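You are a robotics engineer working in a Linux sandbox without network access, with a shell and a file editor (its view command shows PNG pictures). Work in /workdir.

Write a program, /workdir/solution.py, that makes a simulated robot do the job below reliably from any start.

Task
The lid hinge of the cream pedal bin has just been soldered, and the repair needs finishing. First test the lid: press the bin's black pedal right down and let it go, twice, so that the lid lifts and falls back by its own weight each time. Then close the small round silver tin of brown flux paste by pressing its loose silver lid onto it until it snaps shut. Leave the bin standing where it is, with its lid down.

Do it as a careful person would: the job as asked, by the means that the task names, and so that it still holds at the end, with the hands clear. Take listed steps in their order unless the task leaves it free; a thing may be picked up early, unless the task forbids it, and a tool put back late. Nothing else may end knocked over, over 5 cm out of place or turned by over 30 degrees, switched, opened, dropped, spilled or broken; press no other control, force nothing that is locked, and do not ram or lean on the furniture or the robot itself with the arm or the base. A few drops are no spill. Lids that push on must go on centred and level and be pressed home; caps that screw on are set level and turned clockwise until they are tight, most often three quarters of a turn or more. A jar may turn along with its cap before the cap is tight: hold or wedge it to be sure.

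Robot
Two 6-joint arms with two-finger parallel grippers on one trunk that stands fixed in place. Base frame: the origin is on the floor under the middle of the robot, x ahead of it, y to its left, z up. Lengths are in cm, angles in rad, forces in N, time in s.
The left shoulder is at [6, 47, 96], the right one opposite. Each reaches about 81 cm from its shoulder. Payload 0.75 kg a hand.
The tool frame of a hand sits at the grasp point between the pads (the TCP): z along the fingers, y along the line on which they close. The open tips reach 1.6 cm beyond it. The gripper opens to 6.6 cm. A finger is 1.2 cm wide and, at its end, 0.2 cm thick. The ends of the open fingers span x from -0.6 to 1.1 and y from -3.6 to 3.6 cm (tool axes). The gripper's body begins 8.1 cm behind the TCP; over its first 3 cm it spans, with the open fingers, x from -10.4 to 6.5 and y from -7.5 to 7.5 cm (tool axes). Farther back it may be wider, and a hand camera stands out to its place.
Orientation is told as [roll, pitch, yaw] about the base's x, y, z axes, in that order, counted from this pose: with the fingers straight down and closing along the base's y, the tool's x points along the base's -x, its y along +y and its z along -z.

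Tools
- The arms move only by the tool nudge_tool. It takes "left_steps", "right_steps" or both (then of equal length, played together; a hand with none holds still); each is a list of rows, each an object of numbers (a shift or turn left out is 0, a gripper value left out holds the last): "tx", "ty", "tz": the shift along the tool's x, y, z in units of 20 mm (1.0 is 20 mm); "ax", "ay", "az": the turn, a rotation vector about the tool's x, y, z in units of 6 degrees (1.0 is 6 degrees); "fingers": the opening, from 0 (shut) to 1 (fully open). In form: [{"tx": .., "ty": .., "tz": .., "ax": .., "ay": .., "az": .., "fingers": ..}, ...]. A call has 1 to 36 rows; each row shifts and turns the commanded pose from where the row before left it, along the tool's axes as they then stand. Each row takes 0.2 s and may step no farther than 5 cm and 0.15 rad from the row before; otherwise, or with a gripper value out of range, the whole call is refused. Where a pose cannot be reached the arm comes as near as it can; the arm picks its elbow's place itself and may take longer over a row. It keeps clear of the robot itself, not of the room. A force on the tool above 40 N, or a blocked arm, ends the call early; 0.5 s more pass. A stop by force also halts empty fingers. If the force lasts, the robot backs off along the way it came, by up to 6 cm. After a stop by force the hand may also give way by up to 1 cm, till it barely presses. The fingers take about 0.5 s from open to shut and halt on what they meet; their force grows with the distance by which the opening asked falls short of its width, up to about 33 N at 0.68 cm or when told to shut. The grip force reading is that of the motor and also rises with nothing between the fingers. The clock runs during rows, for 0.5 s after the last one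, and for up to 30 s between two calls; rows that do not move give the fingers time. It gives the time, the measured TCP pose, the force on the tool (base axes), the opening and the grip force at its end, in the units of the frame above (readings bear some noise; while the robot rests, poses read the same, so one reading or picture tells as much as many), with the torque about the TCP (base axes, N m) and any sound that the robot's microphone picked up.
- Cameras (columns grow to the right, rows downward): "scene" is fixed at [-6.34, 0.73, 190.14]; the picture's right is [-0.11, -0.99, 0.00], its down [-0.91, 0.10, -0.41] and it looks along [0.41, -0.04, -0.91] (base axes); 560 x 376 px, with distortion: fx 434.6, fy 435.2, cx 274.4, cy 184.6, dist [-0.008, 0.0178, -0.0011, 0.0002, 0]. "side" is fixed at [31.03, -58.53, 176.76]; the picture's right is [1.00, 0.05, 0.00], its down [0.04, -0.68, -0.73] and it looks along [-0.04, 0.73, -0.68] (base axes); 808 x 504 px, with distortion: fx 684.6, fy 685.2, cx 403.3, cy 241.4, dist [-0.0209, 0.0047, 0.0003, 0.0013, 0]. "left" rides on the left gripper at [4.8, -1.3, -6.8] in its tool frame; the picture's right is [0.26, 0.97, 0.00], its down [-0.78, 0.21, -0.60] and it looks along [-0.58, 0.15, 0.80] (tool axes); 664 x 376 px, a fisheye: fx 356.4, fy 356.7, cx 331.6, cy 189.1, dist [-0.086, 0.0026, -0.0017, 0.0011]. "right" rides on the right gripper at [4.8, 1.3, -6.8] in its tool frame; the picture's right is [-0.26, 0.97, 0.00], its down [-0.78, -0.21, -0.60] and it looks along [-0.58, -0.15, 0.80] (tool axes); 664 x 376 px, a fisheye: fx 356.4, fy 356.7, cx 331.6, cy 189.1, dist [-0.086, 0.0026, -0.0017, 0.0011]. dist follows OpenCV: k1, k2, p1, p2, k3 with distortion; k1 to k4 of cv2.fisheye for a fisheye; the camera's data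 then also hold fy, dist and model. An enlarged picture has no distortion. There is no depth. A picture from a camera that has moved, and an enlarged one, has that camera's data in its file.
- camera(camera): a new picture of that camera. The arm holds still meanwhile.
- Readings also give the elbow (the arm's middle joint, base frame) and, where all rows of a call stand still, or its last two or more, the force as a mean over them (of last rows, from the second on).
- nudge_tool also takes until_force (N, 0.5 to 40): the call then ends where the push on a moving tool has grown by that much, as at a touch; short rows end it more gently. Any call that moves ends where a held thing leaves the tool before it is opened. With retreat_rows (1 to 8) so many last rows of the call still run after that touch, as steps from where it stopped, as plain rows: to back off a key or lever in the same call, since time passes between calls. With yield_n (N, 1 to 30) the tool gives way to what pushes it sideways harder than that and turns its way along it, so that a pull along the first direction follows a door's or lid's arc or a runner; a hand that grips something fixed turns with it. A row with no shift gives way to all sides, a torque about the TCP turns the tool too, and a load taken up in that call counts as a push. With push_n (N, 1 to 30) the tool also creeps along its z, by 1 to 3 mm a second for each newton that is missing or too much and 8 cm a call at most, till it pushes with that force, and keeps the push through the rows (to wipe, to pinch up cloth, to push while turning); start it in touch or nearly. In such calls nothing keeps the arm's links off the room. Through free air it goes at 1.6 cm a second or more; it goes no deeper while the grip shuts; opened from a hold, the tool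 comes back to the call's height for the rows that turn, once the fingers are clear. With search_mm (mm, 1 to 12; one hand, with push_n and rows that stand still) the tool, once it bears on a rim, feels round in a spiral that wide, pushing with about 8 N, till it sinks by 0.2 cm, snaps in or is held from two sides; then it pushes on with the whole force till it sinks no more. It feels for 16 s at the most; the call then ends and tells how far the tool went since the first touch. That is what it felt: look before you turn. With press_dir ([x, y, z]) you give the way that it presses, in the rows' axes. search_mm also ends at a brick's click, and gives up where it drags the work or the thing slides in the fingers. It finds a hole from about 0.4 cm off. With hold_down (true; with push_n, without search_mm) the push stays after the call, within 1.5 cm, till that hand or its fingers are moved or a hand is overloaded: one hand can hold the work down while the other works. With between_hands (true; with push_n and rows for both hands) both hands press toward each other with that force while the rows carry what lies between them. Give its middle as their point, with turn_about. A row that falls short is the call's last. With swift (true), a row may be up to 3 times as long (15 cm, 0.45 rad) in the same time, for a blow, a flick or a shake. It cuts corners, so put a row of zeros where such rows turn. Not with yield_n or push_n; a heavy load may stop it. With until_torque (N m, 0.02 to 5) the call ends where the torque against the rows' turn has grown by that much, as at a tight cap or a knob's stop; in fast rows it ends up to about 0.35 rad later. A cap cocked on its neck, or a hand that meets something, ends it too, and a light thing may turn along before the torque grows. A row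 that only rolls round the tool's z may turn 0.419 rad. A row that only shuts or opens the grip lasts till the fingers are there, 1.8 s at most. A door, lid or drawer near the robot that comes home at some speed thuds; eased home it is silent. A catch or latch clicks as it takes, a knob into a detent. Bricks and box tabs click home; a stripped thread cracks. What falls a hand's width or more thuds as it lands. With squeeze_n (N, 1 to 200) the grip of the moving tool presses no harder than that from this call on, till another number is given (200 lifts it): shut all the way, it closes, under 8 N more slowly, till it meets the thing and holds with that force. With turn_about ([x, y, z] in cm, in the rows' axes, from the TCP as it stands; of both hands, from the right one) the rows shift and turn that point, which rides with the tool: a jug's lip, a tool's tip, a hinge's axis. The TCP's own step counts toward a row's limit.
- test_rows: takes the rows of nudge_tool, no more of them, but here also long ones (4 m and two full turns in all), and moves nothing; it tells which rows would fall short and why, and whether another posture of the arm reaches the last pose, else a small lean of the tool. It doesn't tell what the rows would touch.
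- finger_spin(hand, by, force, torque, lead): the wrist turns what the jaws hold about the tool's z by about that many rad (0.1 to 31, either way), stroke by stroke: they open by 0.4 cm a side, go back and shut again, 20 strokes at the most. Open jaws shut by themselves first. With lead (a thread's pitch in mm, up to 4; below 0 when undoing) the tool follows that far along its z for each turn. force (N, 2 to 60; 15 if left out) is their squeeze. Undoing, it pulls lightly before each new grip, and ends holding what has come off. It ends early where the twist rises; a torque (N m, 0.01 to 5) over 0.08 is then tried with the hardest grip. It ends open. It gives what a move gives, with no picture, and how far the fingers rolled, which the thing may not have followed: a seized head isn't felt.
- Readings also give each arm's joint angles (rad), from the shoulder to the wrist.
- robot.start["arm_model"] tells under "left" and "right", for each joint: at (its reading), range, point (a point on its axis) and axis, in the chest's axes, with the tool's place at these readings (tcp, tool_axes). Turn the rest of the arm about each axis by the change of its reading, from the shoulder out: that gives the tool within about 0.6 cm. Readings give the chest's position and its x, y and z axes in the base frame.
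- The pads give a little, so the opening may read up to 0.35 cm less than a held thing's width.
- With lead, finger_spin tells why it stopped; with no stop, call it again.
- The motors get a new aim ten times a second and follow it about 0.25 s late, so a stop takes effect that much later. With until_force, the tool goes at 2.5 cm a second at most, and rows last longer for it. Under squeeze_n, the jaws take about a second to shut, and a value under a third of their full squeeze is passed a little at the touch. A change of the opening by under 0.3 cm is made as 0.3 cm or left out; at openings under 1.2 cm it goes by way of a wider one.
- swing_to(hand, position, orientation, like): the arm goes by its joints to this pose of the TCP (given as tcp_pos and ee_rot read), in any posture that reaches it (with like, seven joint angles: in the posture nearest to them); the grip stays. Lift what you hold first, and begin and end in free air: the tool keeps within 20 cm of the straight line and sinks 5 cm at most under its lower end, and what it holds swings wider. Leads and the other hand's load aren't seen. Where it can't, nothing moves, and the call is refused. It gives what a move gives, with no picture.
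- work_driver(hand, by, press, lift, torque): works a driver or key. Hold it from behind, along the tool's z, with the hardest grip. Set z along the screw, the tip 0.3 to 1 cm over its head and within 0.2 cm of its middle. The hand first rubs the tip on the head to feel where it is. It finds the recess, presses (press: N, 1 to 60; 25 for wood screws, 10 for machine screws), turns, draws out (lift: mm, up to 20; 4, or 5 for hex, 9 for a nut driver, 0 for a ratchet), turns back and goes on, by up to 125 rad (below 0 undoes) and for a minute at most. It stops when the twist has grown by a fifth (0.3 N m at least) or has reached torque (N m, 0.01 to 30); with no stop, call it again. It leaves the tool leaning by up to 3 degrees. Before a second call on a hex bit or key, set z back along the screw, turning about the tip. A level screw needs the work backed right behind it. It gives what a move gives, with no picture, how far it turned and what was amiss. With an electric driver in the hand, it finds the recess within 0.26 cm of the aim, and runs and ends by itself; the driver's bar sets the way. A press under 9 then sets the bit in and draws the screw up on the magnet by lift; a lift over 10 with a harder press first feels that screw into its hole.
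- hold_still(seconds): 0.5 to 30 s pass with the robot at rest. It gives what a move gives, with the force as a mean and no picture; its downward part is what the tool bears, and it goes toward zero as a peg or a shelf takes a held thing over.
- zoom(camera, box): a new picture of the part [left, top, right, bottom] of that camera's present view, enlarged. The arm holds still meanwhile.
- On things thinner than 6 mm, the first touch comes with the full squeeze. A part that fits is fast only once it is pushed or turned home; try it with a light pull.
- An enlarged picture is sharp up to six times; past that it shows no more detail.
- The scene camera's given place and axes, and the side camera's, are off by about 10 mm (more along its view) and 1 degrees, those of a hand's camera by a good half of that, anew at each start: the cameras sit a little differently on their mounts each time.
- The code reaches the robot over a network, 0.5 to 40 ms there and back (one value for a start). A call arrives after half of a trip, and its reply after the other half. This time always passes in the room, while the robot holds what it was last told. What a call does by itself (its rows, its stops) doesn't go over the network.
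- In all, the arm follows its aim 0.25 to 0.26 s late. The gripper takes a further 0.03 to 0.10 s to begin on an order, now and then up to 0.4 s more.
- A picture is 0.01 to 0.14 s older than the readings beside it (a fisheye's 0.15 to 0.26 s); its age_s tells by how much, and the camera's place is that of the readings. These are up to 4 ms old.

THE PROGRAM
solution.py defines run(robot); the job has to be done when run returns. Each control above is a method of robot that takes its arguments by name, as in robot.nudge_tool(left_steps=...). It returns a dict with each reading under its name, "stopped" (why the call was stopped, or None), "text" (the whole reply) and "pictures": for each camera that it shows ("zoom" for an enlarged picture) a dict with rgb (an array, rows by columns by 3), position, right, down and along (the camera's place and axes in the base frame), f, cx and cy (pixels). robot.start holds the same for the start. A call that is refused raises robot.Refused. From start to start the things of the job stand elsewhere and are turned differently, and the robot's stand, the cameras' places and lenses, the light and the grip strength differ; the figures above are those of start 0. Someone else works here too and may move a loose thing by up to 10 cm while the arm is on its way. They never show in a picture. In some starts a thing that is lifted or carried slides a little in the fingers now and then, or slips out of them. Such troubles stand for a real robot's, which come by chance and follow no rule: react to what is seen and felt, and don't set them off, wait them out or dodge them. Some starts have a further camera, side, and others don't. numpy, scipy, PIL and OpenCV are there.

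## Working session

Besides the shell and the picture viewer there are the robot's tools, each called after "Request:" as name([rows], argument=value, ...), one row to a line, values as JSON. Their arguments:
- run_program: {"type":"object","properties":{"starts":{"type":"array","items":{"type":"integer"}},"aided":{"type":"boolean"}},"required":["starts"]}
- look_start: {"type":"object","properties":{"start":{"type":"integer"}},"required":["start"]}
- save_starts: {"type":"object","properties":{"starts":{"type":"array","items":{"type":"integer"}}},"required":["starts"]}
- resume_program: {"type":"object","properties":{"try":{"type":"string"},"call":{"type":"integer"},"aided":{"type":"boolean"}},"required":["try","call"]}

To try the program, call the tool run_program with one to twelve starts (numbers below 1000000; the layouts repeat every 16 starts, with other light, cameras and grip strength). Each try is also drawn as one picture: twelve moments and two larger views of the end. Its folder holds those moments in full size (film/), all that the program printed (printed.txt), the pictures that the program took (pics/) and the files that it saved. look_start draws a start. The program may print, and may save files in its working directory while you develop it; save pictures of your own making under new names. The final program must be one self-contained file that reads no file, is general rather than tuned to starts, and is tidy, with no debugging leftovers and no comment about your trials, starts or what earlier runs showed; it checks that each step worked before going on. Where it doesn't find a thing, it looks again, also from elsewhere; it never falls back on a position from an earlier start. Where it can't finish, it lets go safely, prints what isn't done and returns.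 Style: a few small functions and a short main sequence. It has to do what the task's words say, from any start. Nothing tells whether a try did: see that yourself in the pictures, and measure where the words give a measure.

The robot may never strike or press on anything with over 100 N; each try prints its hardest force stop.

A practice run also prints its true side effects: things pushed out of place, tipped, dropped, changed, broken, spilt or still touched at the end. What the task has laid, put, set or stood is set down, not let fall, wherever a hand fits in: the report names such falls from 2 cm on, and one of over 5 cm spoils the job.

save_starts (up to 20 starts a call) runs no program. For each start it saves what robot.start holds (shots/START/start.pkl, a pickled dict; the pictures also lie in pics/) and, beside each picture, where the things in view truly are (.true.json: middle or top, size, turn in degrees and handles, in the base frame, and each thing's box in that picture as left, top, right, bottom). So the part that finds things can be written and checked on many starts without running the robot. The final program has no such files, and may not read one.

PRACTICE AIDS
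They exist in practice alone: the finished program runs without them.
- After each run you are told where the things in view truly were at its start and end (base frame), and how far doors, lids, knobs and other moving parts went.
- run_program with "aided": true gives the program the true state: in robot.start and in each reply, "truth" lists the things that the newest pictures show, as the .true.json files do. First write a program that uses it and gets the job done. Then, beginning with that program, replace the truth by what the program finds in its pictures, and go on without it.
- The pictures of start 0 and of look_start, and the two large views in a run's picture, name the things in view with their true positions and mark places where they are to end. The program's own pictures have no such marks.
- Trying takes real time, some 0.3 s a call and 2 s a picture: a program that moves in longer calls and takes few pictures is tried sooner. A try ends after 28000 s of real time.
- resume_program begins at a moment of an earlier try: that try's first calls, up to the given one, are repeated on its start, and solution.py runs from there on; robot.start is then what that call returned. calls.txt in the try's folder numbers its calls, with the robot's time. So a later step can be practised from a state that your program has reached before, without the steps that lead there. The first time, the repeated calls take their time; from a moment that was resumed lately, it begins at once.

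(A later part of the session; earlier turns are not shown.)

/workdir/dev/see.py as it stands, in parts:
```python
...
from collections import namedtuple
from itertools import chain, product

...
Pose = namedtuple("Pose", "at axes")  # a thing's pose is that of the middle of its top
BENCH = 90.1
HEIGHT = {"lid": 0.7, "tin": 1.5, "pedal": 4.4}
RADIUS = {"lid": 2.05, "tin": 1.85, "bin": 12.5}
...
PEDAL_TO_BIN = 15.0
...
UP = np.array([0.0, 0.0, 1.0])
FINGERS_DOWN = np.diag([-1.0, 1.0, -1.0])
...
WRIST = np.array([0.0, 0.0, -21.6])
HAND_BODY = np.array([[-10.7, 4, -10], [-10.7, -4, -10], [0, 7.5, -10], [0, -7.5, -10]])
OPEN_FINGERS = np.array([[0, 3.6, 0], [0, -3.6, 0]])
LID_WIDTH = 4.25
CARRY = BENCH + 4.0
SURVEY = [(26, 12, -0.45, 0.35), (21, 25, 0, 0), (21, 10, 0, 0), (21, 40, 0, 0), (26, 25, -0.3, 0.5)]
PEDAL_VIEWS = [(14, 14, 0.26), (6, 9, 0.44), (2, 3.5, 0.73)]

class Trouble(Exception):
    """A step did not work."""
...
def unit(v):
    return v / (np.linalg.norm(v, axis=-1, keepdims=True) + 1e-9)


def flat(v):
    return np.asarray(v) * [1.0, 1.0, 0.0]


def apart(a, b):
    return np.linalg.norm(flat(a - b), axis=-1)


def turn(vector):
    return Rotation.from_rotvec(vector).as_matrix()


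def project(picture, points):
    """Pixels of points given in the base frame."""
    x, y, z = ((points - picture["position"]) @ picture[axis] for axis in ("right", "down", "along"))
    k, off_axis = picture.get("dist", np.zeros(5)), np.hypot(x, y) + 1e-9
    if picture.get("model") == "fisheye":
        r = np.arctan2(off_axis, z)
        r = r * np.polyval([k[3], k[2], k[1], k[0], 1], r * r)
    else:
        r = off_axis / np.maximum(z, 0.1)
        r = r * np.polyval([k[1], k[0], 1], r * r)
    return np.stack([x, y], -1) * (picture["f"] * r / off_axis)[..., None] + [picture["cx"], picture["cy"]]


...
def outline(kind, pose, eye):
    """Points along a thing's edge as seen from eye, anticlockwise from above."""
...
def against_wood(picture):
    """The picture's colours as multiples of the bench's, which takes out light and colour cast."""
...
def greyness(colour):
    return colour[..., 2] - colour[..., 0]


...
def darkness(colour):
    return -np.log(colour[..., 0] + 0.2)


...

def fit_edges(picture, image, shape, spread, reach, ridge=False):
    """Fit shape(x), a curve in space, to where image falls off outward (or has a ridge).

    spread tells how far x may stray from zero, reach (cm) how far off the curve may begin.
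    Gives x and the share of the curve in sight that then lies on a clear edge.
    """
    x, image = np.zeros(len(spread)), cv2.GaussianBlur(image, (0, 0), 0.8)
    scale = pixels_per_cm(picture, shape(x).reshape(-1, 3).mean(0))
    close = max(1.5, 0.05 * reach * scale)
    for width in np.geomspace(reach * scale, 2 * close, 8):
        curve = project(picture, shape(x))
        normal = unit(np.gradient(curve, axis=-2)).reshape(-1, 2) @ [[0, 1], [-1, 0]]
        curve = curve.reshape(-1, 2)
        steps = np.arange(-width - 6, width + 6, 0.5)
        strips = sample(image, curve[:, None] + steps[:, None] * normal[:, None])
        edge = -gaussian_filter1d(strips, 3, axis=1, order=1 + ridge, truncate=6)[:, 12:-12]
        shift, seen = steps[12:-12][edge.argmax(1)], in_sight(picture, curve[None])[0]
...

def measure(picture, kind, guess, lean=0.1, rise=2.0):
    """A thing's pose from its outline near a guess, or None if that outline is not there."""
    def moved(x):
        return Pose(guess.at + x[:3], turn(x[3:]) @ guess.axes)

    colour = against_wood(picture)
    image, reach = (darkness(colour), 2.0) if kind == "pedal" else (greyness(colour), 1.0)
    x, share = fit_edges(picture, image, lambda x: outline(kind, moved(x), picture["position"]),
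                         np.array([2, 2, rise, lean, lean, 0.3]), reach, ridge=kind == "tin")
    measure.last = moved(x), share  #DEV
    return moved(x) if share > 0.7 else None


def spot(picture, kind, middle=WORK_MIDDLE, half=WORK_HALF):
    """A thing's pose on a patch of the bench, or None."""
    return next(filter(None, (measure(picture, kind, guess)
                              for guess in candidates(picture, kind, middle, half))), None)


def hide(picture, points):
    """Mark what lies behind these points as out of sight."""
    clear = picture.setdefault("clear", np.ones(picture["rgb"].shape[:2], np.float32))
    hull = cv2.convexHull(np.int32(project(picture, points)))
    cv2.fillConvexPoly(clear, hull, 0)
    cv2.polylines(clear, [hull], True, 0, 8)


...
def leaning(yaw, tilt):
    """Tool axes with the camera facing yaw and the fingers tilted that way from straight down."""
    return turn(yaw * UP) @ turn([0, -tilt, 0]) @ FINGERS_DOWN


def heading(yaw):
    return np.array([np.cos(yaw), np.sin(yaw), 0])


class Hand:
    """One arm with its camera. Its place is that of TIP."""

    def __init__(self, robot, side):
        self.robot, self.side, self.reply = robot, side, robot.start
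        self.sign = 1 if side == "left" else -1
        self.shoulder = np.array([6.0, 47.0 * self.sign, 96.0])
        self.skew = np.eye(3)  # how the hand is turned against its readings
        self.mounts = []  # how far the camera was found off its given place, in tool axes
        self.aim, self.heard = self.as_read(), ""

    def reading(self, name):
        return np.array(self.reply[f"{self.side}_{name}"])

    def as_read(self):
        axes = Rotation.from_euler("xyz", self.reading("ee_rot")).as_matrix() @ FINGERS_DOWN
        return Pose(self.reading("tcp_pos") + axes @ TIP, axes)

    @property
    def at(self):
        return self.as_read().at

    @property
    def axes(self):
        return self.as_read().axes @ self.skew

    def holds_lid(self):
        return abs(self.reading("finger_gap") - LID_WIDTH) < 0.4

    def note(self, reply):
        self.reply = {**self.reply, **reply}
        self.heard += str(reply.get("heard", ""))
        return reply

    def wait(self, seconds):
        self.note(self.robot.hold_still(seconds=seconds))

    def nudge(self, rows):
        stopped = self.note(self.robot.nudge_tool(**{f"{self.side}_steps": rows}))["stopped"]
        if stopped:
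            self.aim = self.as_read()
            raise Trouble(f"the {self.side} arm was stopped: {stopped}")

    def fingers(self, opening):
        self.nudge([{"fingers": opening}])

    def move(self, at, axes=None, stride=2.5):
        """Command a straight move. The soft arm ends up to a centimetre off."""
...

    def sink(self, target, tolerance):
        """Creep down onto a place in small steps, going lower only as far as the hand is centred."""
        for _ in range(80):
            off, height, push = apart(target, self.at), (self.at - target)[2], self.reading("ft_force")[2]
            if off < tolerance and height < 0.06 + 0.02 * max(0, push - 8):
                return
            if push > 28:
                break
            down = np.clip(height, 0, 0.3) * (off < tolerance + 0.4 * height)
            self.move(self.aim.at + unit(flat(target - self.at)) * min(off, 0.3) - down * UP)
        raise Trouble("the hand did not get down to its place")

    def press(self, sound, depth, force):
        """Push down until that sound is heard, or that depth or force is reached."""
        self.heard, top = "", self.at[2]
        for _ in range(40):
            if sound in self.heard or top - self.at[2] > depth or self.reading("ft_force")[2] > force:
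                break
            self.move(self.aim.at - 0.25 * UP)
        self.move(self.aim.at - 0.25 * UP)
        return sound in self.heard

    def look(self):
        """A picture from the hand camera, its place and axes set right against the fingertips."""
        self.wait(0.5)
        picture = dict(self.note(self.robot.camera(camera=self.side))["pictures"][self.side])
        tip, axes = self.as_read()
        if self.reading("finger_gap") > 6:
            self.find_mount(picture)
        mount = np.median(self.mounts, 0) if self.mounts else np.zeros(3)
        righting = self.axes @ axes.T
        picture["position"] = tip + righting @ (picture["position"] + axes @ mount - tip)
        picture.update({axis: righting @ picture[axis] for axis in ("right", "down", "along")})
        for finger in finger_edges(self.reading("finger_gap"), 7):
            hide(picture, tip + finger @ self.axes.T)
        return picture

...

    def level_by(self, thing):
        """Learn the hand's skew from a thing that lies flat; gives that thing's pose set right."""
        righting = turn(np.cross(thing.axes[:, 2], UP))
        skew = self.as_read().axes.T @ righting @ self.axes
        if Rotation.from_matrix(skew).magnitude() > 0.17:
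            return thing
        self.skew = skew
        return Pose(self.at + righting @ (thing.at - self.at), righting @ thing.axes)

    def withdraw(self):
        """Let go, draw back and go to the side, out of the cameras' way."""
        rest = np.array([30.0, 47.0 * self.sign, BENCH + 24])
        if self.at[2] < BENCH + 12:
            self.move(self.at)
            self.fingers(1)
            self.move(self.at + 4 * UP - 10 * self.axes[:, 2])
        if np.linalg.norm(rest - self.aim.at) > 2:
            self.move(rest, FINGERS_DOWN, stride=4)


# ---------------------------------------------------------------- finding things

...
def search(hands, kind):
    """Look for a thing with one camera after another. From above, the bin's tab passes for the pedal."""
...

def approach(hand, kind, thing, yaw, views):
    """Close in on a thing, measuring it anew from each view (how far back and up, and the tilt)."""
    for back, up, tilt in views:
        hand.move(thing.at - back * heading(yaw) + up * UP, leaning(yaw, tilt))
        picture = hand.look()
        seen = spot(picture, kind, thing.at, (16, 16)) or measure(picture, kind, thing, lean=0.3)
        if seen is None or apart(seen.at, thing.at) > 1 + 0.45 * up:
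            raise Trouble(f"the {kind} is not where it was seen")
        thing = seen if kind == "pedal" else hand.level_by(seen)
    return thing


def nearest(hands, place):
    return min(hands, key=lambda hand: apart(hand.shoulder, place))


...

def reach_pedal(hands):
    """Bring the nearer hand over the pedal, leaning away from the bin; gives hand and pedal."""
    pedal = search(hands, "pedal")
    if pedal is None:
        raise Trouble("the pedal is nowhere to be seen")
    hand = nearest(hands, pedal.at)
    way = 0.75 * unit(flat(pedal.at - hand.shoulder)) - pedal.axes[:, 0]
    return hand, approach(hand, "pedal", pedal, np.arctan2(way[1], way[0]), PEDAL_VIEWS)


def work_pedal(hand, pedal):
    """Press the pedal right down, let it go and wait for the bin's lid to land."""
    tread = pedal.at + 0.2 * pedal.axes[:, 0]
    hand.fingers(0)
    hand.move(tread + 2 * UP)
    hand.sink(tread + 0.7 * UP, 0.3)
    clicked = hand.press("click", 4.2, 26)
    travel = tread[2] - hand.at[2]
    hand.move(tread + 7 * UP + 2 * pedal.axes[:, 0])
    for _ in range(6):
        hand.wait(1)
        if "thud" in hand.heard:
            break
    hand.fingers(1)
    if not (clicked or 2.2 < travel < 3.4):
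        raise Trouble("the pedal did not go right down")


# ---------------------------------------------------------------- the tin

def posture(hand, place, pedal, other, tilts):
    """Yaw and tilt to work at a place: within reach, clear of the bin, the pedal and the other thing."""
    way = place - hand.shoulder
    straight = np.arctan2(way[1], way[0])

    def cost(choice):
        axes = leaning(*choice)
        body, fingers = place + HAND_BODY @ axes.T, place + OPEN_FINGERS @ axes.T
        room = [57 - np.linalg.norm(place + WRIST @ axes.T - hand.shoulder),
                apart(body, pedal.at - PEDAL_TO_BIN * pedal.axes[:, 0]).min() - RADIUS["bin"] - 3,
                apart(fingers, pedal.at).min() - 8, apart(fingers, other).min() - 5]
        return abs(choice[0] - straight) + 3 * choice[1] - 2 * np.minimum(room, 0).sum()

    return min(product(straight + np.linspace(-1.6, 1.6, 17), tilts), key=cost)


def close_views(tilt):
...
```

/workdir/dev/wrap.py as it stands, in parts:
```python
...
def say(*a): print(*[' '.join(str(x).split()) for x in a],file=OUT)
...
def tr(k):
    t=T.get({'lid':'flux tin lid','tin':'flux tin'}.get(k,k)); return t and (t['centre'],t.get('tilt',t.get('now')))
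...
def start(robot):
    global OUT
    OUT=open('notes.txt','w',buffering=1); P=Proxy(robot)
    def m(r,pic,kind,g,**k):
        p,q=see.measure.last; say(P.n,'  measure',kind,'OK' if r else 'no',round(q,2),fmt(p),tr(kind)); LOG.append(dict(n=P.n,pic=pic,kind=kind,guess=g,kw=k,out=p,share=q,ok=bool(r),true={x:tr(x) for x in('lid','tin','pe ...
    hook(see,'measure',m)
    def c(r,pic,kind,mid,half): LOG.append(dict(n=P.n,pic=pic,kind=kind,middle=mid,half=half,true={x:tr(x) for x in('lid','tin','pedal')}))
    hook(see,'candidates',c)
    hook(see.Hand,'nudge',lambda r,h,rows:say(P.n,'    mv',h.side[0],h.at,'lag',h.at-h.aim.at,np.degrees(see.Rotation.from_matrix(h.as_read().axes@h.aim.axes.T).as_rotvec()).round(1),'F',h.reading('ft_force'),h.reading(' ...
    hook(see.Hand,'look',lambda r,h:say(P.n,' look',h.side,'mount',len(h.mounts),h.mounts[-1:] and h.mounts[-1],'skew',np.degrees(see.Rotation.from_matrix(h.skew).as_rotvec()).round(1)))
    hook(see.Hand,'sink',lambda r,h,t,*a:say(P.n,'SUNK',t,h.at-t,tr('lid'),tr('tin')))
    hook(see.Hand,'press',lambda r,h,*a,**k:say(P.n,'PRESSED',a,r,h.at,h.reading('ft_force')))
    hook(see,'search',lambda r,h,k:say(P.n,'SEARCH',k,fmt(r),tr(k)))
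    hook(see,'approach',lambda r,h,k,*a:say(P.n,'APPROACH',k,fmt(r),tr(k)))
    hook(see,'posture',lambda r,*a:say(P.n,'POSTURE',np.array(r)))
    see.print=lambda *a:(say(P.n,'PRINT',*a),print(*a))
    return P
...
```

```bash
cd /workdir && head -4 runs/009_start3/printed.txt | cut -c1-700
```

```text
[0.  0.3 0.1] [ 0.929  0.545  0.     0.74  -0.007  1.705  0.009] ['stopped', 'text', 'time', 'chest position', 'chest axes', 'truth', 'pictures', 'arm_model'] ["left joints allow a turn about the tool's z of: [2.967, -2.967]"]
[-0.1  0.1  0.1] [ 0.932  0.393  0.     1.012  0.002  1.447 -0.005] ['stopped', 'text', 'time', 'chest position', 'chest axes', 'truth', 'pictures', 'arm_model'] ["left joints allow a turn about the tool's z of: [2.967, -2.967]"]
[-0.   0.1 -0.2] [ 0.932  0.225  0.     1.325 -0.003  1.096  0.   ] ['stopped', 'text', 'time', 'chest position', 'chest axes', 'truth', 'pictures', 'arm_model'] ["left joints allow a turn about the tool's z of: [2.967, -2.967]"]
[-0.8  6.8  1.2] [ 1.018  0.787  0.     0.271 -0.037  1.815  0.199] ['stopped', 'text', 'time', 'chest position', 'chest axes', 'truth', 'pictures', 'arm_model'] ['left hand out of reach, approached as far as the arm can: row 21 (row 21: the arm is stretched; short by 2.5 cm and 0.035 rad)', "left joints allow a turn about the tool's z of: [3.142, -2.793]"]
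```

```bash
cd /workdir && grep -E "^(8[3-9]|9[0-9]|10[0-9]) mv" runs/008_start3/notes.txt | cut -c1-140; grep -E "^(9[0-9]|10[0-5]) mv" runs/008_start1/notes.txt | cut -c1-140; sed -n 99,110p runs/008_start3/calls.txt | cut -c1-300
```

```text
84 mv r [48.76 -8.46 98.6 ] lag [ 0.1 -0.15 -2.99] [-2.9 1.1 -0.2] F [1.4 2. 0.3] 6.58 clickthud
85 mv r [48.79 -8.34 97.29] lag [ 0.03 0.11 -1.31] [-1.8 0.2 0.1] F [6.8 9.7 4.5] 6.58 clickthud
86 mv r [48.8 -8.4 97.24] lag [ 0.04 0.06 -1.36] [-1.9 0.2 0.1] F [ 6.4 10.3 4.4] 6.58 clickthud
87 mv r [ 42.59 -9.14 105.89] lag [ 0.34 0.12 -2.85] [-3. 0.7 -0.1] F [ 1.5 -1.3 -8.4] 6.58 clickthud
88 mv r [ 30.2 -46.75 113.41] lag [ 0.2 0.25 -0.69] [-0.8 0.5 0.5] F [-2.1 0.1 -9.6] 6.58 clickthud
93 mv l [ 38.18 10.97 105.67] lag [-0.01 0.23 0.07] [ 0.2 -0.2 0.1] F [-15. 17. -11.4] 6.6 
96 mv l [40.17 9.15 99.47] lag [0.08 0.09 0.7 ] [-0.5 -0.3 0.1] F [ 4.1 -2.6 6.5] 6.6 
99 mv l [41.37 7.77 95.15] lag [0.09 0.01 0.63] [-0.3 -0.2 0.1] F [ 3.9 -1.8 5.4] 6.6 
102 mv l [41.3 7.84 95.17] lag [-0.08 0.08 0.11] [0.1 0. 0.1] F [-17.3 18.6 -6.5] 6.6 
103 mv l [41.31 7.83 95.18] lag [-0.07 0.07 0.12] [0.1 0. 0.1] F [-16.2 17.7 -5.9] 6.6 
104 mv l [ 41.29 7.8 103.71] lag [-0.03 -0.01 -5.47] [0.2 0.2 0.1] F [-5.2 5.3 -0.8] 6.6 
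105 mv l [ 30.4 46.96 108.55] lag [ 0.4 -0.04 -5.55] [-0.7 0.2 -0.5] F [11.1 -0.9 6.3] 6.6 
91 mv l [27.74 18.11 95.24] lag [ 0.09 -0.05 0.49] [-0.2 -0.8 -0.3] F [ 1.2 -2.9 5.9] 6.6 
94 mv l [27.66 18.25 95.15] lag [-0.09 0.15 -0.02] [ 0.2 -0.4 -0.3] F [-8.8 11.1 -5.4] 6.6 
95 mv l [27.66 18.25 95.16] lag [-0.09 0.15 -0.01] [ 0.2 -0.4 -0.3] F [-7.6 7.7 -4. ] 6.6 
96 mv l [ 27.64 18.22 108.18] lag [ 0.06 0. -0.98] [ 1.1 0.3 -0.3] F [-1.6 3.2 -9. ] 6.6 
97 mv l [ 30.02 46.89 113.6 ] lag [ 0.02 -0.11 -0.5 ] [-0.3 0.9 -0.2] F [ -1.6 0.3 -10.1] 6.6 
102 mv l [ 34.97 21.59 105.53] lag [-0.28 0.29 -0.07] [ 0.5 -0.1 0.7] F [-11.4 10.2 -7.6] 6.6 
105 mv l [35.16 20.5 99.44] lag [0.22 0.08 0.52] [-0. -0.8 -0. ] F [ 2.2 -0.8 7.2] 6.6 
99 101.0 s nudge_tool
100 102.0 s hold_still
101 102.0 s camera
102 102.8 s nudge_tool
103 103.6 s nudge_tool
104 104.9 s nudge_tool
105 108.0 s nudge_tool
106 108.0 s camera
107 108.1 s zoom
108 108.2 s camera
109 108.3 s zoom
110 112.5 s nudge_tool
```

```bash
cd /workdir && python3 - <<'EOF'
s=open('dev/see.py').read()
def sub(a,b,new):
    global s
    i=s.index(a);j=s.index(b,i) if b else len(s)
    s=s[:i]+new+s[j:]
sub('def measure','def spot','''def measure(picture, kind, guess, lean=0.1, rise=2.0):
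    """A thing's pose from its outline near a guess, or None if that outline is not there."""
    def moved(x):
        return Pose(guess.at + x[:3], turn(x[3:]) @ guess.axes)

    def shape(x):
        return outline(kind, moved(x), picture["position"])

    colour = against_wood(picture)
    image = {"pedal": darkness(colour), "lid": np.maximum(greyness(colour), 0), "tin": greyness(colour)}[kind]
    spread = np.array([2, 2, rise, lean, lean, 0.3])
    x, share = max((fit_edges(picture, image, shape, spread, reach, ridge=kind == "tin")
                    for reach in (0.5, 1.0, 2.0)), key=lambda fit: fit[1])
    measure.last = moved(x), share  #DEV
    return moved(x) if share > 0.7 else None


''')
s=s.replace('''def fit_edges(picture, image, shape, spread, reach, ridge=False):''','''def fit_edges(picture, image, shape, spread, reach, slack=0.05, ridge=False):''')
s=s.replace("close = max(1.5, 0.05 * reach * scale)","close = max(1.5, slack * scale)")
s=s.replace('''spread, reach, ridge=kind == "tin")''','''spread, reach, slack, ridge=kind == "tin")''')
s=s.replace('''    spread = np.array([2, 2, rise, lean, lean, 0.3])''','''    spread, slack = np.array([2, 2, rise, lean, lean, 0.3]), 0.12 if kind == "pedal" else 0.05''')
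sub('    def nudge','    def fingers','''    def nudge(self, rows):
        reply = self.note(self.robot.nudge_tool(**{f"{self.side}_steps": rows}))
        if reply["stopped"] or "short by" in reply["text"]:
            self.aim = self.as_read()
        if reply["stopped"]:
            raise Trouble(reply["stopped"])

''')
sub('    def sink','    def look','''    def sink(self, target, tolerance):
        """Creep down onto a place, through a funnel that narrows to the tolerance."""
        for _ in range(80):
            off, height = apart(target, self.at), (self.at - target)[2]
            if off < tolerance and -0.4 < height < 0.06 + 0.03 * max(0, self.push - 8):
                return
            if self.push > 26:
                break
            spare = height - np.clip(3 * (off - tolerance), 0, 1.2)
            down = np.clip(spare, 0, 0.2) + np.clip(spare + 0.25, -0.3, 0)
            self.move(self.aim.at + unit(flat(target - self.at)) * min(0.7 * off, 0.25) - down * UP)
        raise Trouble("the hand did not get down to its place")

    def press(self, step, force, done):
        """Push down step by step, up to that force, until done(how far the last step went)."""
        for _ in range(30):
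            before = self.at[2]
            self.move(self.aim.at - step * UP)
            if self.push > force or done(before - self.at[2]):
                return

    def let_go(self):
        """Take any pressure off, open the fingers and lift them clear."""
        self.move(self.aim.at + max(0, (self.at - self.aim.at)[2]) * UP)
        self.fingers(1)
        self.move(self.aim.at + 5 * UP)

''')
s=s.replace('''    def holds_lid(self):''','''    @property
    def push(self):
        return self.reading("ft_force")[2]

    def holds_lid(self):''')
sub('    def withdraw','# ---------------------------------------------------------------- finding','''    def withdraw(self):
        """Let go, draw back and go to the side, out of the cameras' way."""
        rest = np.array([30.0, 47.0 * self.sign, BENCH + 24])
        if self.at[2] < BENCH + 12:
            self.let_go()
            self.move(self.aim.at - 10 * self.axes[:, 2])
        if np.linalg.norm(rest - self.aim.at) > 2:
            self.move(rest, FINGERS_DOWN, stride=4)


''')
sub('def approach','def nearest','''def approach(hand, kind, thing, yaw, views, lies_flat=False):
    """Close in on a thing, measuring it anew from each view: (back, away) in tool axes, and tilt."""
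    for back, away, tilt in views:
        axes = leaning(yaw, tilt)
        hand.move(thing.at + axes @ [back, 0, -away], axes)
        picture = hand.look()
        seen = spot(picture, kind, thing.at, (16, 16)) or measure(picture, kind, thing, lean=0.3)
        if seen is None or apart(seen.at, thing.at) > 1.5 + 0.4 * away:
            raise Trouble(f"the {kind} is not where it was seen")
        thing = hand.level_by(seen) if lies_flat else seen
    return thing


''')
sub('def reach_pedal','# ---------------------------------------------------------------- the tin','''def work_pedal(hand, pedal):
    """Press the pedal to its stop, let it go and wait for the bin's lid to land. True if it was heard."""
    tread = pedal.at + 0.3 * pedal.axes[:, 0]
    hand.fingers(0)
    hand.move(tread + 1.8 * UP)
    hand.sink(tread + 0.8 * UP, 0.4)
    hand.heard = ""
    hand.press(0.5, 34, lambda sunk: sunk < 0.1 and hand.at[2] < tread[2] - 1.8)
    travel = tread[2] - hand.at[2]
    hand.move(tread + 8 * UP + 2 * pedal.axes[:, 0])
    for _ in range(6):
        if "thud" not in hand.heard:
            hand.wait(1)
    hand.fingers(1)
    if travel < 1.8 or (travel > 3.9 and "click" not in hand.heard):
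        raise Trouble("the pedal did not go right down")
    return "thud" in hand.heard


def test_bin_lid(hands, landings):
    """Work the pedal until landings has two entries; gives the pedal's pose."""
    pedal = search(hands, "pedal")
    if pedal is None:
        raise Trouble("the pedal is nowhere to be seen")
    hand = nearest(hands, pedal.at)
    yaw = bearing(0.75 * unit(flat(pedal.at - hand.shoulder)) - pedal.axes[:, 0])
    pedal = approach(hand, "pedal", pedal, yaw, PEDAL_VIEWS)
    while len(landings) < 2:
        landings.append(work_pedal(hand, pedal))
        pedal = approach(hand, "pedal", pedal, yaw, PEDAL_VIEWS[-1:])
    if pedal.at[2] < BENCH + HEIGHT["pedal"] - 1.5:
        raise Trouble("the pedal has not come back up")
    return pedal


''')
sub('def posture',None,'''def posture(hand, place, pedal, other, tilts=TILTS):
    """Yaw and tilt to work at a place: in easy reach, clear of the bin, the pedal and the other thing."""
    straight = bearing(place - hand.shoulder)

    def cost(choice):
        axes = leaning(*choice)
        body, fingers = place + HAND_BODY @ axes.T, place + OPEN_FINGERS @ axes.T
        room = [(52 - np.linalg.norm(place + WRIST @ axes.T - hand.shoulder)) / 4,
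                apart(body, pedal.at - PEDAL_TO_BIN * pedal.axes[:, 0]).min() - RADIUS["bin"] - 2,
                apart(fingers, pedal.at).min() - 7, apart(fingers, other).min() - 4]
        return abs(choice[0] - straight) + choice[1] - 2 * np.minimum(room, 0).sum()

    return min(product(straight + np.linspace(-1.6, 1.6, 17), tilts), key=cost)


def close_views(tilt):
    return [(5, 14, tilt), (2.5, 7, tilt), (0.7, 3.2, tilt)]


def pick_up(hand, lid):
    """Grip the lid by its sides and lift it a little."""
    hand.move(lid.at + 1.2 * UP)
    hand.sink(lid.at - 0.45 * UP, 0.2)
    hand.fingers(0)
    if hand.holds_lid():
        hand.move(flat(hand.at) + CARRY * UP, stride=1)
    if not hand.holds_lid():
        raise Trouble("the fingers did not get hold of the lid")
    hand.heard = ""


def lay_down(hand, place):
    """Set the held lid on the bench."""
    hand.move(flat(hand.at) + CARRY * UP, stride=1)
    hand.move(flat(place) + CARRY * UP, stride=1.5)
    hand.sink(flat(place) + (BENCH + 0.2) * UP, 1.0)


def held_lid(hand, picture):
    """The pose of the lid between the fingers; it is marked as hiding what lies behind it."""
    lid = measure({**picture, "clear": np.ones_like(picture["clear"])}, "lid",
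                  Pose(hand.at + 0.6 * UP, np.eye(3)), lean=0.2)
    if lid is None or not hand.holds_lid():
        raise Trouble("the lid has slipped")
    edge = outline("lid", lid, picture["position"])
    hide(picture, np.vstack([edge, edge - HEIGHT["lid"] * lid.axes[:, 2]]))
    return lid


def line_up(hand, tin, axes):
    """Bring the held lid level and centred just over the tin, watching both; gives the tin's pose."""
    hand.move(flat(tin.at) + CARRY * UP, axes, stride=1.5)
    hand.sink(tin.at + 1.9 * UP, 0.3)
    for height, tolerance in ((1.9, 0.15), (1.1, 0.1)):
        picture = hand.look()
        lid = held_lid(hand, picture)
        tin = measure(picture, "tin", tin, lean=0.01, rise=0.2)
        if tin is None:
            raise Trouble("the tin is not where it was seen")
        target = tin.at + height * UP + hand.at - lid.at
        if slant(lid) > 0.04:
            hand.move(hand.aim.at + 0.5 * UP, righting(lid) @ hand.aim.axes @ hand.skew)
        hand.sink(target, tolerance)
    return tin


def fit_lid(hand, lid, tin, pedal):
    """Carry the lid to the tin, press it on and let go; gives where it should now be."""
    yaw, tilt = posture(hand, tin.at, pedal, lid.at)
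    tin = approach(hand, "tin", tin, yaw, close_views(tilt), lies_flat=True)
    skew_at_tin = hand.skew
    lid_yaw, _ = posture(hand, lid.at, pedal, tin.at, [tilt])
    lid = approach(hand, "lid", lid, lid_yaw, close_views(tilt), lies_flat=True)
    pick_up(hand, lid)
    hand.skew = skew_at_tin
    try:
        tin = line_up(hand, tin, leaning(yaw, tilt))
    except Trouble:
        if hand.holds_lid():
            lay_down(hand, lid.at)
        raise
    seat = hand.at - 0.55 * UP
    hand.sink(seat, 1.0)
    hand.press(0.25, 24, lambda sunk: "snap" in hand.heard and sunk < 0.05 or hand.at[2] < seat[2] - 0.6)
    hand.let_go()
    return Pose(tin.at + 0.2 * UP, tin.axes)


def sits_level(lid):
    return slant(lid) < 0.09 and lid.at[2] > BENCH + 1.2


def press_with_fingertips(hand, lid, yaw):
    middle = lid.at + 0.3 * heading(yaw)
    hand.fingers(0)
    hand.move(middle + 1.8 * UP)
    hand.sink(middle + 0.4 * UP, 0.2)
    hand.press(0.25, 26, lambda sunk: "snap" in hand.heard and sunk < 0.05)
    hand.move(middle + 5 * UP)
    hand.fingers(1)


def close_tin(hands, pedal):
    """Put the lid on the tin, unless it lies there already, and make sure that it has snapped shut."""
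    lid, tin = search(hands, "lid"), search(hands, "tin")
    if lid is None:
        raise Trouble("the tin's lid is nowhere to be seen")
    hand = nearest(hands, (lid.at + (tin or lid).at) / 2)
    if tin and apart(lid.at, tin.at) > 3.5:
        lid = fit_lid(hand, lid, tin, pedal)
    yaw, tilt = posture(hand, lid.at, pedal, lid.at)
    lid = approach(hand, "lid", lid, yaw, close_views(tilt))
    if sits_level(lid) and "snap" not in hand.heard:
        press_with_fingertips(hand, lid, yaw)
        lid = approach(hand, "lid", lid, yaw, close_views(tilt)[1:])
    if sits_level(lid) and "snap" in hand.heard:
        return True
    if lid.at[2] > BENCH + 1.1 or slant(lid) > 0.15:
        yaw, tilt = posture(hand, lid.at, pedal, lid.at - 3 * unit(flat(lid.axes[:, 2])))
        pick_up(hand, approach(hand, "lid", lid, yaw, close_views(tilt)[1:]))
        lay_down(hand, lid.at + [0, 8 * np.sign(lid.at[1] - pedal.at[1]), 0])
    raise Trouble("the lid is not shut on the tin")


# ---------------------------------------------------------------- the job

def clear_hands(hands):
    for hand, _ in product(hands, range(2)):
        with suppress(Trouble, hand.robot.Refused):
            hand.withdraw()


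def keep_trying(step, hands, *known):
    """Repeat a step until it works, with the hands clear after each attempt. Gives its result or None."""
    for _ in range(ATTEMPTS):
        try:
            return step(hands, *known)
        except (Trouble, hands[0].robot.Refused) as trouble:
            print(f"Trouble: {trouble}.")
        finally:
            clear_hands(hands)
    return None


def run(robot):
    hands, landings = [Hand(robot, "left"), Hand(robot, "right")], []
    clear_hands(hands)
    pedal = keep_trying(test_bin_lid, hands, landings)
    if not all(landings):
        print("Not certain: the bin's lid was not heard to land each time.")
    if pedal is None:
        print(f"Not done: the lid test ({len(landings)} of 2 presses made) and closing the tin.")
    elif not keep_trying(close_tin, hands, pedal):
        print("Not done: the tin is not snapped shut.")
    else:
        print("Done: the bin's lid is tested twice and the tin is snapped shut.")
''')
s=s.replace('''def heading(yaw):
    return np.array([np.cos(yaw), np.sin(yaw), 0])


''','')
s=s.replace('''def project(picture''','''def heading(yaw):
    return np.array([np.cos(yaw), np.sin(yaw), 0])


def bearing(way):
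    return np.arctan2(way[1], way[0])


def slant(pose):
    return apart(pose.axes[:, 2], UP)


def righting(pose):
    """The turn that lays a thing level."""
    return turn(np.cross(pose.axes[:, 2], UP))


def project(picture''')
sub('    def level_by','    def withdraw','''    def level_by(self, thing):
        """Learn the hand's skew from a thing that lies flat; gives that thing's pose set right."""
        skew = self.as_read().axes.T @ righting(thing) @ self.axes
        if Rotation.from_matrix(skew).magnitude() > 0.2:
            return thing
        self.skew = skew
        return Pose(self.at + righting(thing) @ (thing.at - self.at), np.eye(3))

''')
s=s.replace('''        righting = self.axes @ axes.T
        picture["position"] = tip + righting @ (picture["position"] + axes @ mount - tip)
        picture.update({axis: righting @ picture[axis] for axis in ("right", "down", "along")})''','''        skew = self.axes @ axes.T
        picture["position"] = tip + skew @ (picture["position"] + axes @ mount - tip)
        picture.update({axis: skew @ picture[axis] for axis in ("right", "down", "along")})''')
s=s.replace("PEDAL_VIEWS = [(14, 14, 0.26), (6, 9, 0.44), (2, 3.5, 0.73)]","PEDAL_VIEWS = [(10, 17, 0.26), (2, 11, 0.44), (-0.9, 4.5, 0.73)]\nTILTS = (0.3, 0.45, 0.6)\nATTEMPTS = 8")
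s=s.replace("CARRY = BENCH + 4.0","CARRY = BENCH + 4.3")
s=s.replace("from itertools","from contextlib import suppress\nfrom itertools")
open('dev/see.py','w').write(s)
w=open('dev/wrap.py').read()
w=w.replace("say(P.n,'PRESSED',a,r,h.at,h.reading('ft_force'))","say(P.n,'PRESSED',h.heard,h.at,h.reading('ft_force'),tr('pedal'),tr('lid'),tr('tin'))")
w=w.replace("lambda r,h,k,*a:say(P.n,'APPROACH'","lambda r,h,k,*a,**kw:say(P.n,'APPROACH'")
open('dev/wrap.py','w').write(w)
EOF
cat > solution.py <<'EOF'
import sys; sys.path.insert(0,'/workdir/dev')
from wrap import run
EOF
python3 -c "
import sys; sys.path.insert(0,'dev'); import see"; python3 -m pyflakes dev/see.py
```

```text
python3.13: No module named pyflakes
```

Request:
run_program(starts=[0,1,3,11,9,14], aided=true)

```text
start 0: the program ran to its end; ended at 148 s after 171 calls; force stops 0; side effects: none; picture: runs/010_start0/film.png
truly, at the start (base frame, cm): pedal middle [45.5, 1.9, 94.0], turned to -0.0 degrees (shut 0.0, open 6.0); flux tin middle [32.0, 12.7, 90.8], turned -109.0 degrees; flux tin lid middle [41.0, 33.0, 90.4], turned -90.0 degrees; white jig wire middle [59.9, 41.3, 92.0], turned to 12.0 degrees (shut -8.0, open 22.0); potentiometer wiring jig middle [61.5, 45.0, 91.6], turned -81.0 degrees; loose guitar neck middle [52.4, 66.5, 91.2], turned -89.0 degrees; yellow polishing cloth middle [60.3, 25.7, 90.2], its own corners [[51.3, 31.6, 90.2], [54.2, 16.5, 90.3], [69.0, 20.3, 90.4], [66.3, 34.9, 90.3]], 97% lying open; spare machine head middle [68.6, 38.0, 91.7], turned -150.0 degrees; spare machine head middle [67.9, 53.5, 91.7], turned -70.0 degrees; spare machine head middle [70.7, 50.3, 91.7], turned 50.0 degrees; red pliers handle middle [74.1, 44.5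, 90.5], turned to -0.0 degrees (shut 0.0, open 32.0); red pliers middle [75.7, 45.0, 90.5], turned -98.0 degrees
truly, at the end (base frame, cm): pedal middle [45.5, 1.8, 94.0], turned to -0.0 degrees (shut 0.0, open 6.0); flux tin middle [32.0, 22.2, 90.8], turned -127.0 degrees; flux tin lid middle [32.0, 22.2, 91.6], turned -112.0 degrees; loose guitar neck middle [52.4, 66.5, 91.2], turned -89.0 degrees; white jig wire middle [59.9, 41.3, 92.0], turned to 12.0 degrees (shut -8.0, open 22.0); potentiometer wiring jig middle [61.5, 45.0, 91.6], turned -81.0 degrees; yellow polishing cloth middle [60.3, 25.7, 90.2], its own corners [[51.3, 31.6, 90.2], [54.2, 16.5, 90.3], [69.0, 20.3, 90.4], [66.3, 34.9, 90.3]], 97% lying open
truly, parts that move: pedal turns from 0 (shut) to 6 (open) degrees: -0 at the start, -0 to 6.5 on the way, -0 at the end; white jig wire turns from -8 (shut) to 22 (open) degrees: 12 at the start, 12 to 12 on the way, 12 at the end; red pliers handle turns from 0 (shut) to 32 (open) degrees: -0 at the start, -0 to -0 on the way, -0 at the end; pedal bin lid turns from 0 (shut) to 94 (open) degrees: -0 at the start, -0 to 33.2 on the way, -0 at the end
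Trouble: the tin is not where it was seen.
Done: the bin's lid is tested twice and the tin is snapped shut.

start 1: the program ran to its end; ended at 160 s after 177 calls; force stops 0; side effects: none; picture: runs/010_start1/film.png
truly, at the start (base frame, cm): pedal middle [45.5, -3.1, 94.0], turned to -0.0 degrees (shut 0.0, open 6.0); flux tin middle [28.4, 17.5, 90.8], turned 101.0 degrees; flux tin lid middle [41.0, 28.0, 90.4], turned -90.0 degrees; pedal bin middle [60.0, -7.0, 107.3], turned -105.0 degrees; white jig wire middle [59.9, 36.3, 92.0], turned to 12.0 degrees (shut -8.0, open 22.0); pedal bin lid middle [59.9, -7.0, 126.4], turned to -0.0 degrees (shut 0.0, open 94.0); potentiometer wiring jig middle [61.5, 40.0, 91.6], turned -81.0 degrees; loose guitar neck middle [52.4, 61.5, 91.2], turned -89.0 degrees; yellow polishing cloth middle [60.3, 20.7, 90.2], its own corners [[51.3, 26.6, 90.2], [54.3, 11.4, 90.3], [69.0, 15.3, 90.4], [66.3, 29.9, 90.3]], 97% lying open; spare machine head middle [68.6, 33.0, 91.7], turned -150.0 degrees; spare machine head middle [67.9, 48.5, 91.7], turned -70.0 degrees; spare machine head middle [70.7, 45.3, 91.7], turned 50.0 degrees
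truly, at the end (base frame, cm): pedal middle [45.4, -3.3, 94.0], turned to -0.0 degrees (shut 0.0, open 6.0); flux tin middle [30.2, 24.0, 90.8], turned 100.0 degrees; flux tin lid middle [30.2, 24.0, 91.6], turned -98.0 degrees; loose guitar neck middle [52.4, 61.5, 91.2], turned -89.0 degrees; white jig wire middle [59.9, 36.3, 92.0], turned to 12.0 degrees (shut -8.0, open 22.0); potentiometer wiring jig middle [61.5, 40.0, 91.6], turned -81.0 degrees
truly, parts that move: pedal turns from 0 (shut) to 6 (open) degrees: -0 at the start, -0 to 6.5 on the way, -0 at the end; white jig wire turns from -8 (shut) to 22 (open) degrees: 12 at the start, 12 to 12 on the way, 12 at the end; pedal bin lid turns from 0 (shut) to 94 (open) degrees: -0 at the start, -0 to 41.1 on the way, -0 at the end; red pliers handle turns from 0 (shut) to 32 (open) degrees: -0 at the start, -0 to -0 on the way, -0 at the end
Trouble: the tin is not where it was seen.
Done: the bin's lid is tested twice and the tin is snapped shut.

start 3: the program ran to its end; ended at 173 s after 184 calls; force stops 0; side effects: none; picture: runs/010_start3/film.png
truly, at the start (base frame, cm): pedal middle [50.6, -8.4, 94.0], turned to -0.0 degrees (shut 0.0, open 6.0); flux tin middle [41.8, 7.8, 90.8], turned 98.0 degrees; flux tin lid middle [46.0, 23.0, 90.4], turned -90.0 degrees; white jig wire middle [64.9, 31.3, 92.0], turned to 12.0 degrees (shut -8.0, open 22.0); yellow polishing cloth middle [65.3, 15.7, 90.2], its own corners [[56.3, 21.6, 90.2], [59.2, 6.5, 90.3], [74.0, 10.3, 90.4], [71.3, 24.9, 90.3]], 97% lying open; potentiometer wiring jig middle [66.5, 35.0, 91.6], turned -81.0 degrees; loose guitar neck middle [57.4, 56.5, 91.2], turned -89.0 degrees; spare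 machine head middle [73.6, 28.0, 91.7], turned -150.0 degrees
truly, at the end (base frame, cm): pedal middle [50.8, -8.2, 94.0], turned to -0.0 degrees (shut 0.0, open 6.0); flux tin middle [36.5, 10.4, 90.8], turned 102.0 degrees; loose guitar neck middle [57.4, 56.5, 91.2], turned -89.0 degrees; flux tin lid middle [36.5, 10.4, 91.6], turned -108.0 degrees; white jig wire middle [64.9, 31.3, 92.0], turned to 12.0 degrees (shut -8.0, open 22.0)
truly, parts that move: pedal turns from 0 (shut) to 6 (open) degrees: -0 at the start, -0 to 6.5 on the way, -0 at the end; white jig wire turns from -8 (shut) to 22 (open) degrees: 12 at the start, 12 to 12 on the way, 12 at the end; pedal bin lid turns from 0 (shut) to 94 (open) degrees: -0 at the start, -0 to 40.5 on the way, -0 at the end; red pliers handle turns from 0 (shut) to 32 (open) degrees: -0 at the start, -0 to -0 on the way, -0 at the end
Trouble: the tin is not where it was seen.
Done: the bin's lid is tested twice and the tin is snapped shut.

start 11: the program ran to its end; ended at 134 s after 152 calls; force stops 0; side effects: none; picture: runs/010_start11/film.png
truly, at the start (base frame, cm): pedal middle [45.5, -3.1, 94.0], turned to -0.0 degrees (shut 0.0, open 6.0); flux tin middle [46.4, 17.1, 90.8], turned 150.0 degrees; flux tin lid middle [41.0, 28.0, 90.4], turned -90.0 degrees; white jig wire middle [59.9, 36.3, 92.0], turned to 12.0 degrees (shut -8.0, open 22.0); potentiometer wiring jig middle [61.5, 40.0, 91.6], turned -81.0 degrees; yellow polishing cloth middle [60.3, 20.7, 90.2], its own corners [[51.3, 26.6, 90.2], [54.2, 11.5, 90.3], [69.0, 15.3, 90.4], [66.3, 29.9, 90.3]], 97% lying open; loose guitar neck middle [52.4, 61.5, 91.2], turned -89.0 degrees; spare machine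 head middle [68.6, 33.0, 91.7], turned -150.0 degrees; spare machine head middle [67.9, 48.5, 91.7], turned -70.0 degrees; spare machine head middle [70.7, 45.3, 91.7], turned 50.0 degrees; red pliers handle middle [74.1, 39.5, 90.5], turned to -0.0 degrees (shut 0.0, open 32.0); felt wax dauber middle [73.0, 18.0, 93.1], turned -90.0 degrees; red pliers middle [75.7, 40.0, 90.5], turned -98.0 degrees
truly, at the end (base frame, cm): pedal middle [45.6, -3.0, 94.0], turned to -0.0 degrees (shut 0.0, open 6.0); flux tin middle [46.1, 17.3, 90.8], turned 151.0 degrees; loose guitar neck middle [52.4, 61.5, 91.2], turned -89.0 degrees; white jig wire middle [59.9, 36.3, 92.0], turned to 12.0 degrees (shut -8.0, open 22.0); potentiometer wiring jig middle [61.5, 40.0, 91.6], turned -81.0 degrees; flux tin lid middle [46.1, 17.3, 91.6], turned -97.0 degrees; spare machine head middle [67.9, 48.5, 91.7], turned -70.0 degrees
truly, parts that move: pedal turns from 0 (shut) to 6 (open) degrees: -0 at the start, -0 to 6.5 on the way, -0 at the end; white jig wire turns from -8 (shut) to 22 (open) degrees: 12 at the start, 12 to 12 on the way, 12 at the end; red pliers handle turns from 0 (shut) to 32 (open) degrees: -0 at the start, -0 to -0 on the way, -0 at the end; pedal bin lid turns from 0 (shut) to 94 (open) degrees: -0 at the start, -0 to 41.9 on the way, -0 at the end
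Done: the bin's lid is tested twice and the tin is snapped shut.

start 9: the program ran to its end; ended at 132 s after 150 calls; force stops 0; side effects: none; picture: runs/010_start9/film.png
truly, at the start (base frame, cm): pedal middle [50.5, -3.1, 94.0], turned to -0.0 degrees (shut 0.0, open 6.0); flux tin middle [38.5, 21.4, 90.8], turned -163.0 degrees; flux tin lid middle [46.0, 28.0, 90.4], turned -90.0 degrees; white jig wire middle [64.9, 36.3, 92.0], turned to 12.0 degrees (shut -8.0, open 22.0); loose guitar neck middle [57.4, 61.5, 91.2], turned -89.0 degrees; potentiometer wiring jig middle [66.5, 40.0, 91.6], turned -81.0 degrees; yellow polishing cloth middle [65.3, 20.7, 90.2], its own corners [[56.3, 26.6, 90.2], [59.2, 11.5, 90.3], [74.0, 15.3, 90.4], [71.3, 29.9, 90.3]], 97% lying open; spare machine head middle [72.9, 48.5, 91.7], turned -70.0 degrees; spare machine head middle [73.6, 33.0, 91.7], turned -150.0 degrees; spare machine head middle [75.7, 45.3, 91.7], turned 50.0 degrees; red pliers handle middle [79.1, 39.5, 90.5], turned to -0.0 degrees (shut 0.0, open 32.0)
truly, at the end (base frame, cm): pedal middle [50.5, -3.1, 94.0], turned to -0.0 degrees (shut 0.0, open 6.0); flux tin middle [38.1, 21.5, 90.8], turned -164.0 degrees; flux tin lid middle [38.1, 21.5, 91.6], turned -100.0 degrees; loose guitar neck middle [57.4, 61.5, 91.2], turned -89.0 degrees; white jig wire middle [64.9, 36.3, 92.0], turned to 12.0 degrees (shut -8.0, open 22.0); potentiometer wiring jig middle [66.5, 40.0, 91.6], turned -81.0 degrees
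truly, parts that move: pedal turns from 0 (shut) to 6 (open) degrees: -0 at the start, -0 to 6.5 on the way, -0 at the end; white jig wire turns from -8 (shut) to 22 (open) degrees: 12 at the start, 12 to 12 on the way, 12 at the end; red pliers handle turns from 0 (shut) to 32 (open) degrees: -0 at the start, -0 to -0 on the way, -0 at the end; pedal bin lid turns from 0 (shut) to 94 (open) degrees: -0 at the start, -0 to 38.4 on the way, -0 at the end
Done: the bin's lid is tested twice and the tin is snapped shut.

start 14: the program ran to its end; ended at 166 s after 173 calls; force stops 0; side effects: none; picture: runs/010_start14/film.png
truly, at the start (base frame, cm): pedal middle [45.5, -8.1, 94.0], turned to -0.0 degrees (shut 0.0, open 6.0); flux tin middle [31.7, 11.9, 90.8], turned 46.0 degrees; flux tin lid middle [41.0, 23.0, 90.4], turned -90.0 degrees; white jig wire middle [59.9, 31.3, 92.0], turned to 12.0 degrees (shut -8.0, open 22.0); pedal bin middle [60.0, -12.0, 107.3], turned -105.0 degrees; pedal bin lid middle [59.9, -12.0, 126.4], turned to -0.0 degrees (shut 0.0, open 94.0); potentiometer wiring jig middle [61.5, 35.0, 91.6], turned -81.0 degrees; yellow polishing cloth middle [60.3, 15.7, 90.2], its own corners [[51.3, 21.6, 90.2], [54.2, 6.5, 90.3], [69.0, 10.3, 90.4], [66.3, 24.9, 90.3]], 97% lying open; loose guitar neck middle [52.4, 56.5, 91.2], turned -89.0 degrees; spare machine head middle [68.6, 28.0, 91.7], turned -150.0 degrees; spare machine head middle [67.9, 43.5, 91.7], turned -70.0 degrees
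truly, at the end (base frame, cm): pedal middle [45.5, -8.1, 94.0], turned to -0.0 degrees (shut 0.0, open 6.0); flux tin middle [31.5, 12.1, 90.8], turned 48.0 degrees; loose guitar neck middle [52.4, 56.5, 91.2], turned -89.0 degrees; white jig wire middle [59.9, 31.3, 92.0], turned to 12.0 degrees (shut -8.0, open 22.0); potentiometer wiring jig middle [61.5, 35.0, 91.6], turned -81.0 degrees; flux tin lid middle [31.5, 12.1, 91.6], turned -105.0 degrees
truly, parts that move: pedal turns from 0 (shut) to 6 (open) degrees: -0 at the start, -0 to 6.5 on the way, -0 at the end; white jig wire turns from -8 (shut) to 22 (open) degrees: 12 at the start, 12 to 12 on the way, 12 at the end; pedal bin lid turns from 0 (shut) to 94 (open) degrees: -0 at the start, -0 to 32.1 on the way, -0 at the end; red pliers handle turns from 0 (shut) to 32 (open) degrees: -0 at the start, -0 to -0 on the way, -0 at the end
Done: the bin's lid is tested twice and the tin is snapped shut.
```

```bash
cd /workdir && cat > solution.py <<'EOF'
import sys; sys.path.insert(0,'/workdir/dev')
import wrap,see
from see import *
def main(robot):
    hands=[Hand(robot,'left'),Hand(robot,'right')];clear_hands(hands)
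    old=Hand.press
    def ang(h):
        for c in('scene','side'): robot.camera(camera=c)
        return round(h.reply['time'],1),wrap.tr('pedal')[1],wrap.tr('pedal bin lid'),round(h.push),h.heard
    def press(h,step,force,done):
        old(h,step,force,lambda s:(wrap.say('ANG',ang(h)),done(s))[1])
        for _ in range(4): h.wait(1); wrap.say('ANG hold',ang(h))
    Hand.press=press
    test_bin_lid(hands,[1])
def run(robot): wrap.run(robot,main)
EOF
grep -E "^(2[0-9]|3[0-9]) " runs/010_start14/notes.txt | cut -c1-170
```

```text
21 look right mount 1 [-0.41 0.31 0.28] skew [0. 0. 0.]
21 measure pedal OK 0.89 [ 45.9 -11.76 93.86] [0.3 4.9] ([45.5, -8.1, 94.0], -0.0)
22 mv r [ 29.7 -46.81 113.99] lag [-0.3 0.19 -0.11] [ 1.2 -0.2 0. ] F [ -8.5 0.2 -11.5] 6.59 
22 SEARCH pedal [ 45.9 -11.76 94.5 ] [0.3 4.9] ([45.5, -8.1, 94.0], -0.0)
23 mv r [ 31.66 -13.67 108.59] lag [-0.28 -0.49 0.23] [ 0.4 0.3 -0.1] F [ -8. -13.4 -7.9] 6.59 
25 look right mount 2 [-0.41 0.31 0.26] skew [0. 0. 0.]
25 measure pedal OK 0.91 [ 45.81 -11.09 94.06] [0.3 4.9] ([45.5, -8.1, 94.0], -0.0)
26 mv r [ 39.18 -11.66 103.98] lag [-0.16 0.08 0.82] [ 0.9 -0.2 0.1] F [0.3 1.9 6.7] 6.59 
28 look right mount 3 [-0.44 0.31 0.27] skew [0. 0. 0.]
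28 measure pedal OK 0.93 [ 45.92 -10.19 94.18] [0.9 3.9] ([45.5, -8.1, 94.0], -0.0)
29 mv r [ 43.52 -10.46 98.98] lag [-0.08 -0.03 0.84] [ 0.9 -0. -0.6] F [1.1 0.9 5.9] 6.59 
31 look right mount 4 [-0.34 0.3 0.21] skew [0. 0. 0.]
31 measure pedal OK 0.87 [ 47.45 -10.05 94.2 ] [ 9.9 -3.4] ([45.5, -8.1, 94.0], -0.0)
31 APPROACH pedal [ 47.45 -10.05 94.2 ] [ 9.9 -3.4] ([45.5, -8.1, 94.0], -0.0)
32 mv r [ 43.57 -10.41 98.78] lag [-0.03 0.02 0.65] [ 0.9 -0.3 -0.4] F [1.4 1.2 5.4] 0.0  ([45.5, -8.1, 94.0], -0.0)
33 mv r [ 46.87 -10.25 96.34] lag [-0.3 -0.28 0.28] [ 0.2 0. -0.4] F [-11.1 -12.6 -0.4] 0.0  ([45.5, -8.1, 94.0], -0.0)
34 mv r [ 47.1 -10.05 96.14] lag [-0.25 -0.26 0.28] [ 0.3 0.1 -0.5] F [-10.9 -12.5 -0.7] 0.0  ([45.5, -8.1, 94.0], -0.0)
35 mv r [47.17 -9.92 95.95] lag [-0.23 -0.18 0.29] [ 0.2 0.1 -0.4] F [-11.4 -12.9 -0.9] 0.0  ([45.5, -8.1, 94.0], -0.0)
36 mv r [47.23 -9.8 95.93] lag [-0.17 -0.03 0.47] [ 0.5 -0. -0.3] F [-6.7 -5.8 3.1] 0.0  ([45.5, -8.1, 94.0], -0.0)
37 mv r [47.3 -9.77 95.91] lag [-0.05 0.11 0.65] [ 0.7 -0.1 -0.3] F [-1.5 0.3 5.2] 0.0  ([45.5, -8.1, 94.0], -0.0)
38 mv r [47.29 -9.86 95.68] lag [0.03 0.16 0.63] [ 0.7 -0.2 -0.4] F [2.7 3.1 5.8] 0.0  ([45.5, -8.1, 94.0], -0.0)
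39 mv r [47.19 -9.95 95.38] lag [0.02 0.14 0.52] [ 0.7 -0.1 -0.4] F [1.7 4.5 5.4] 0.0  ([45.5, -8.1, 94.0], -0.0)
```

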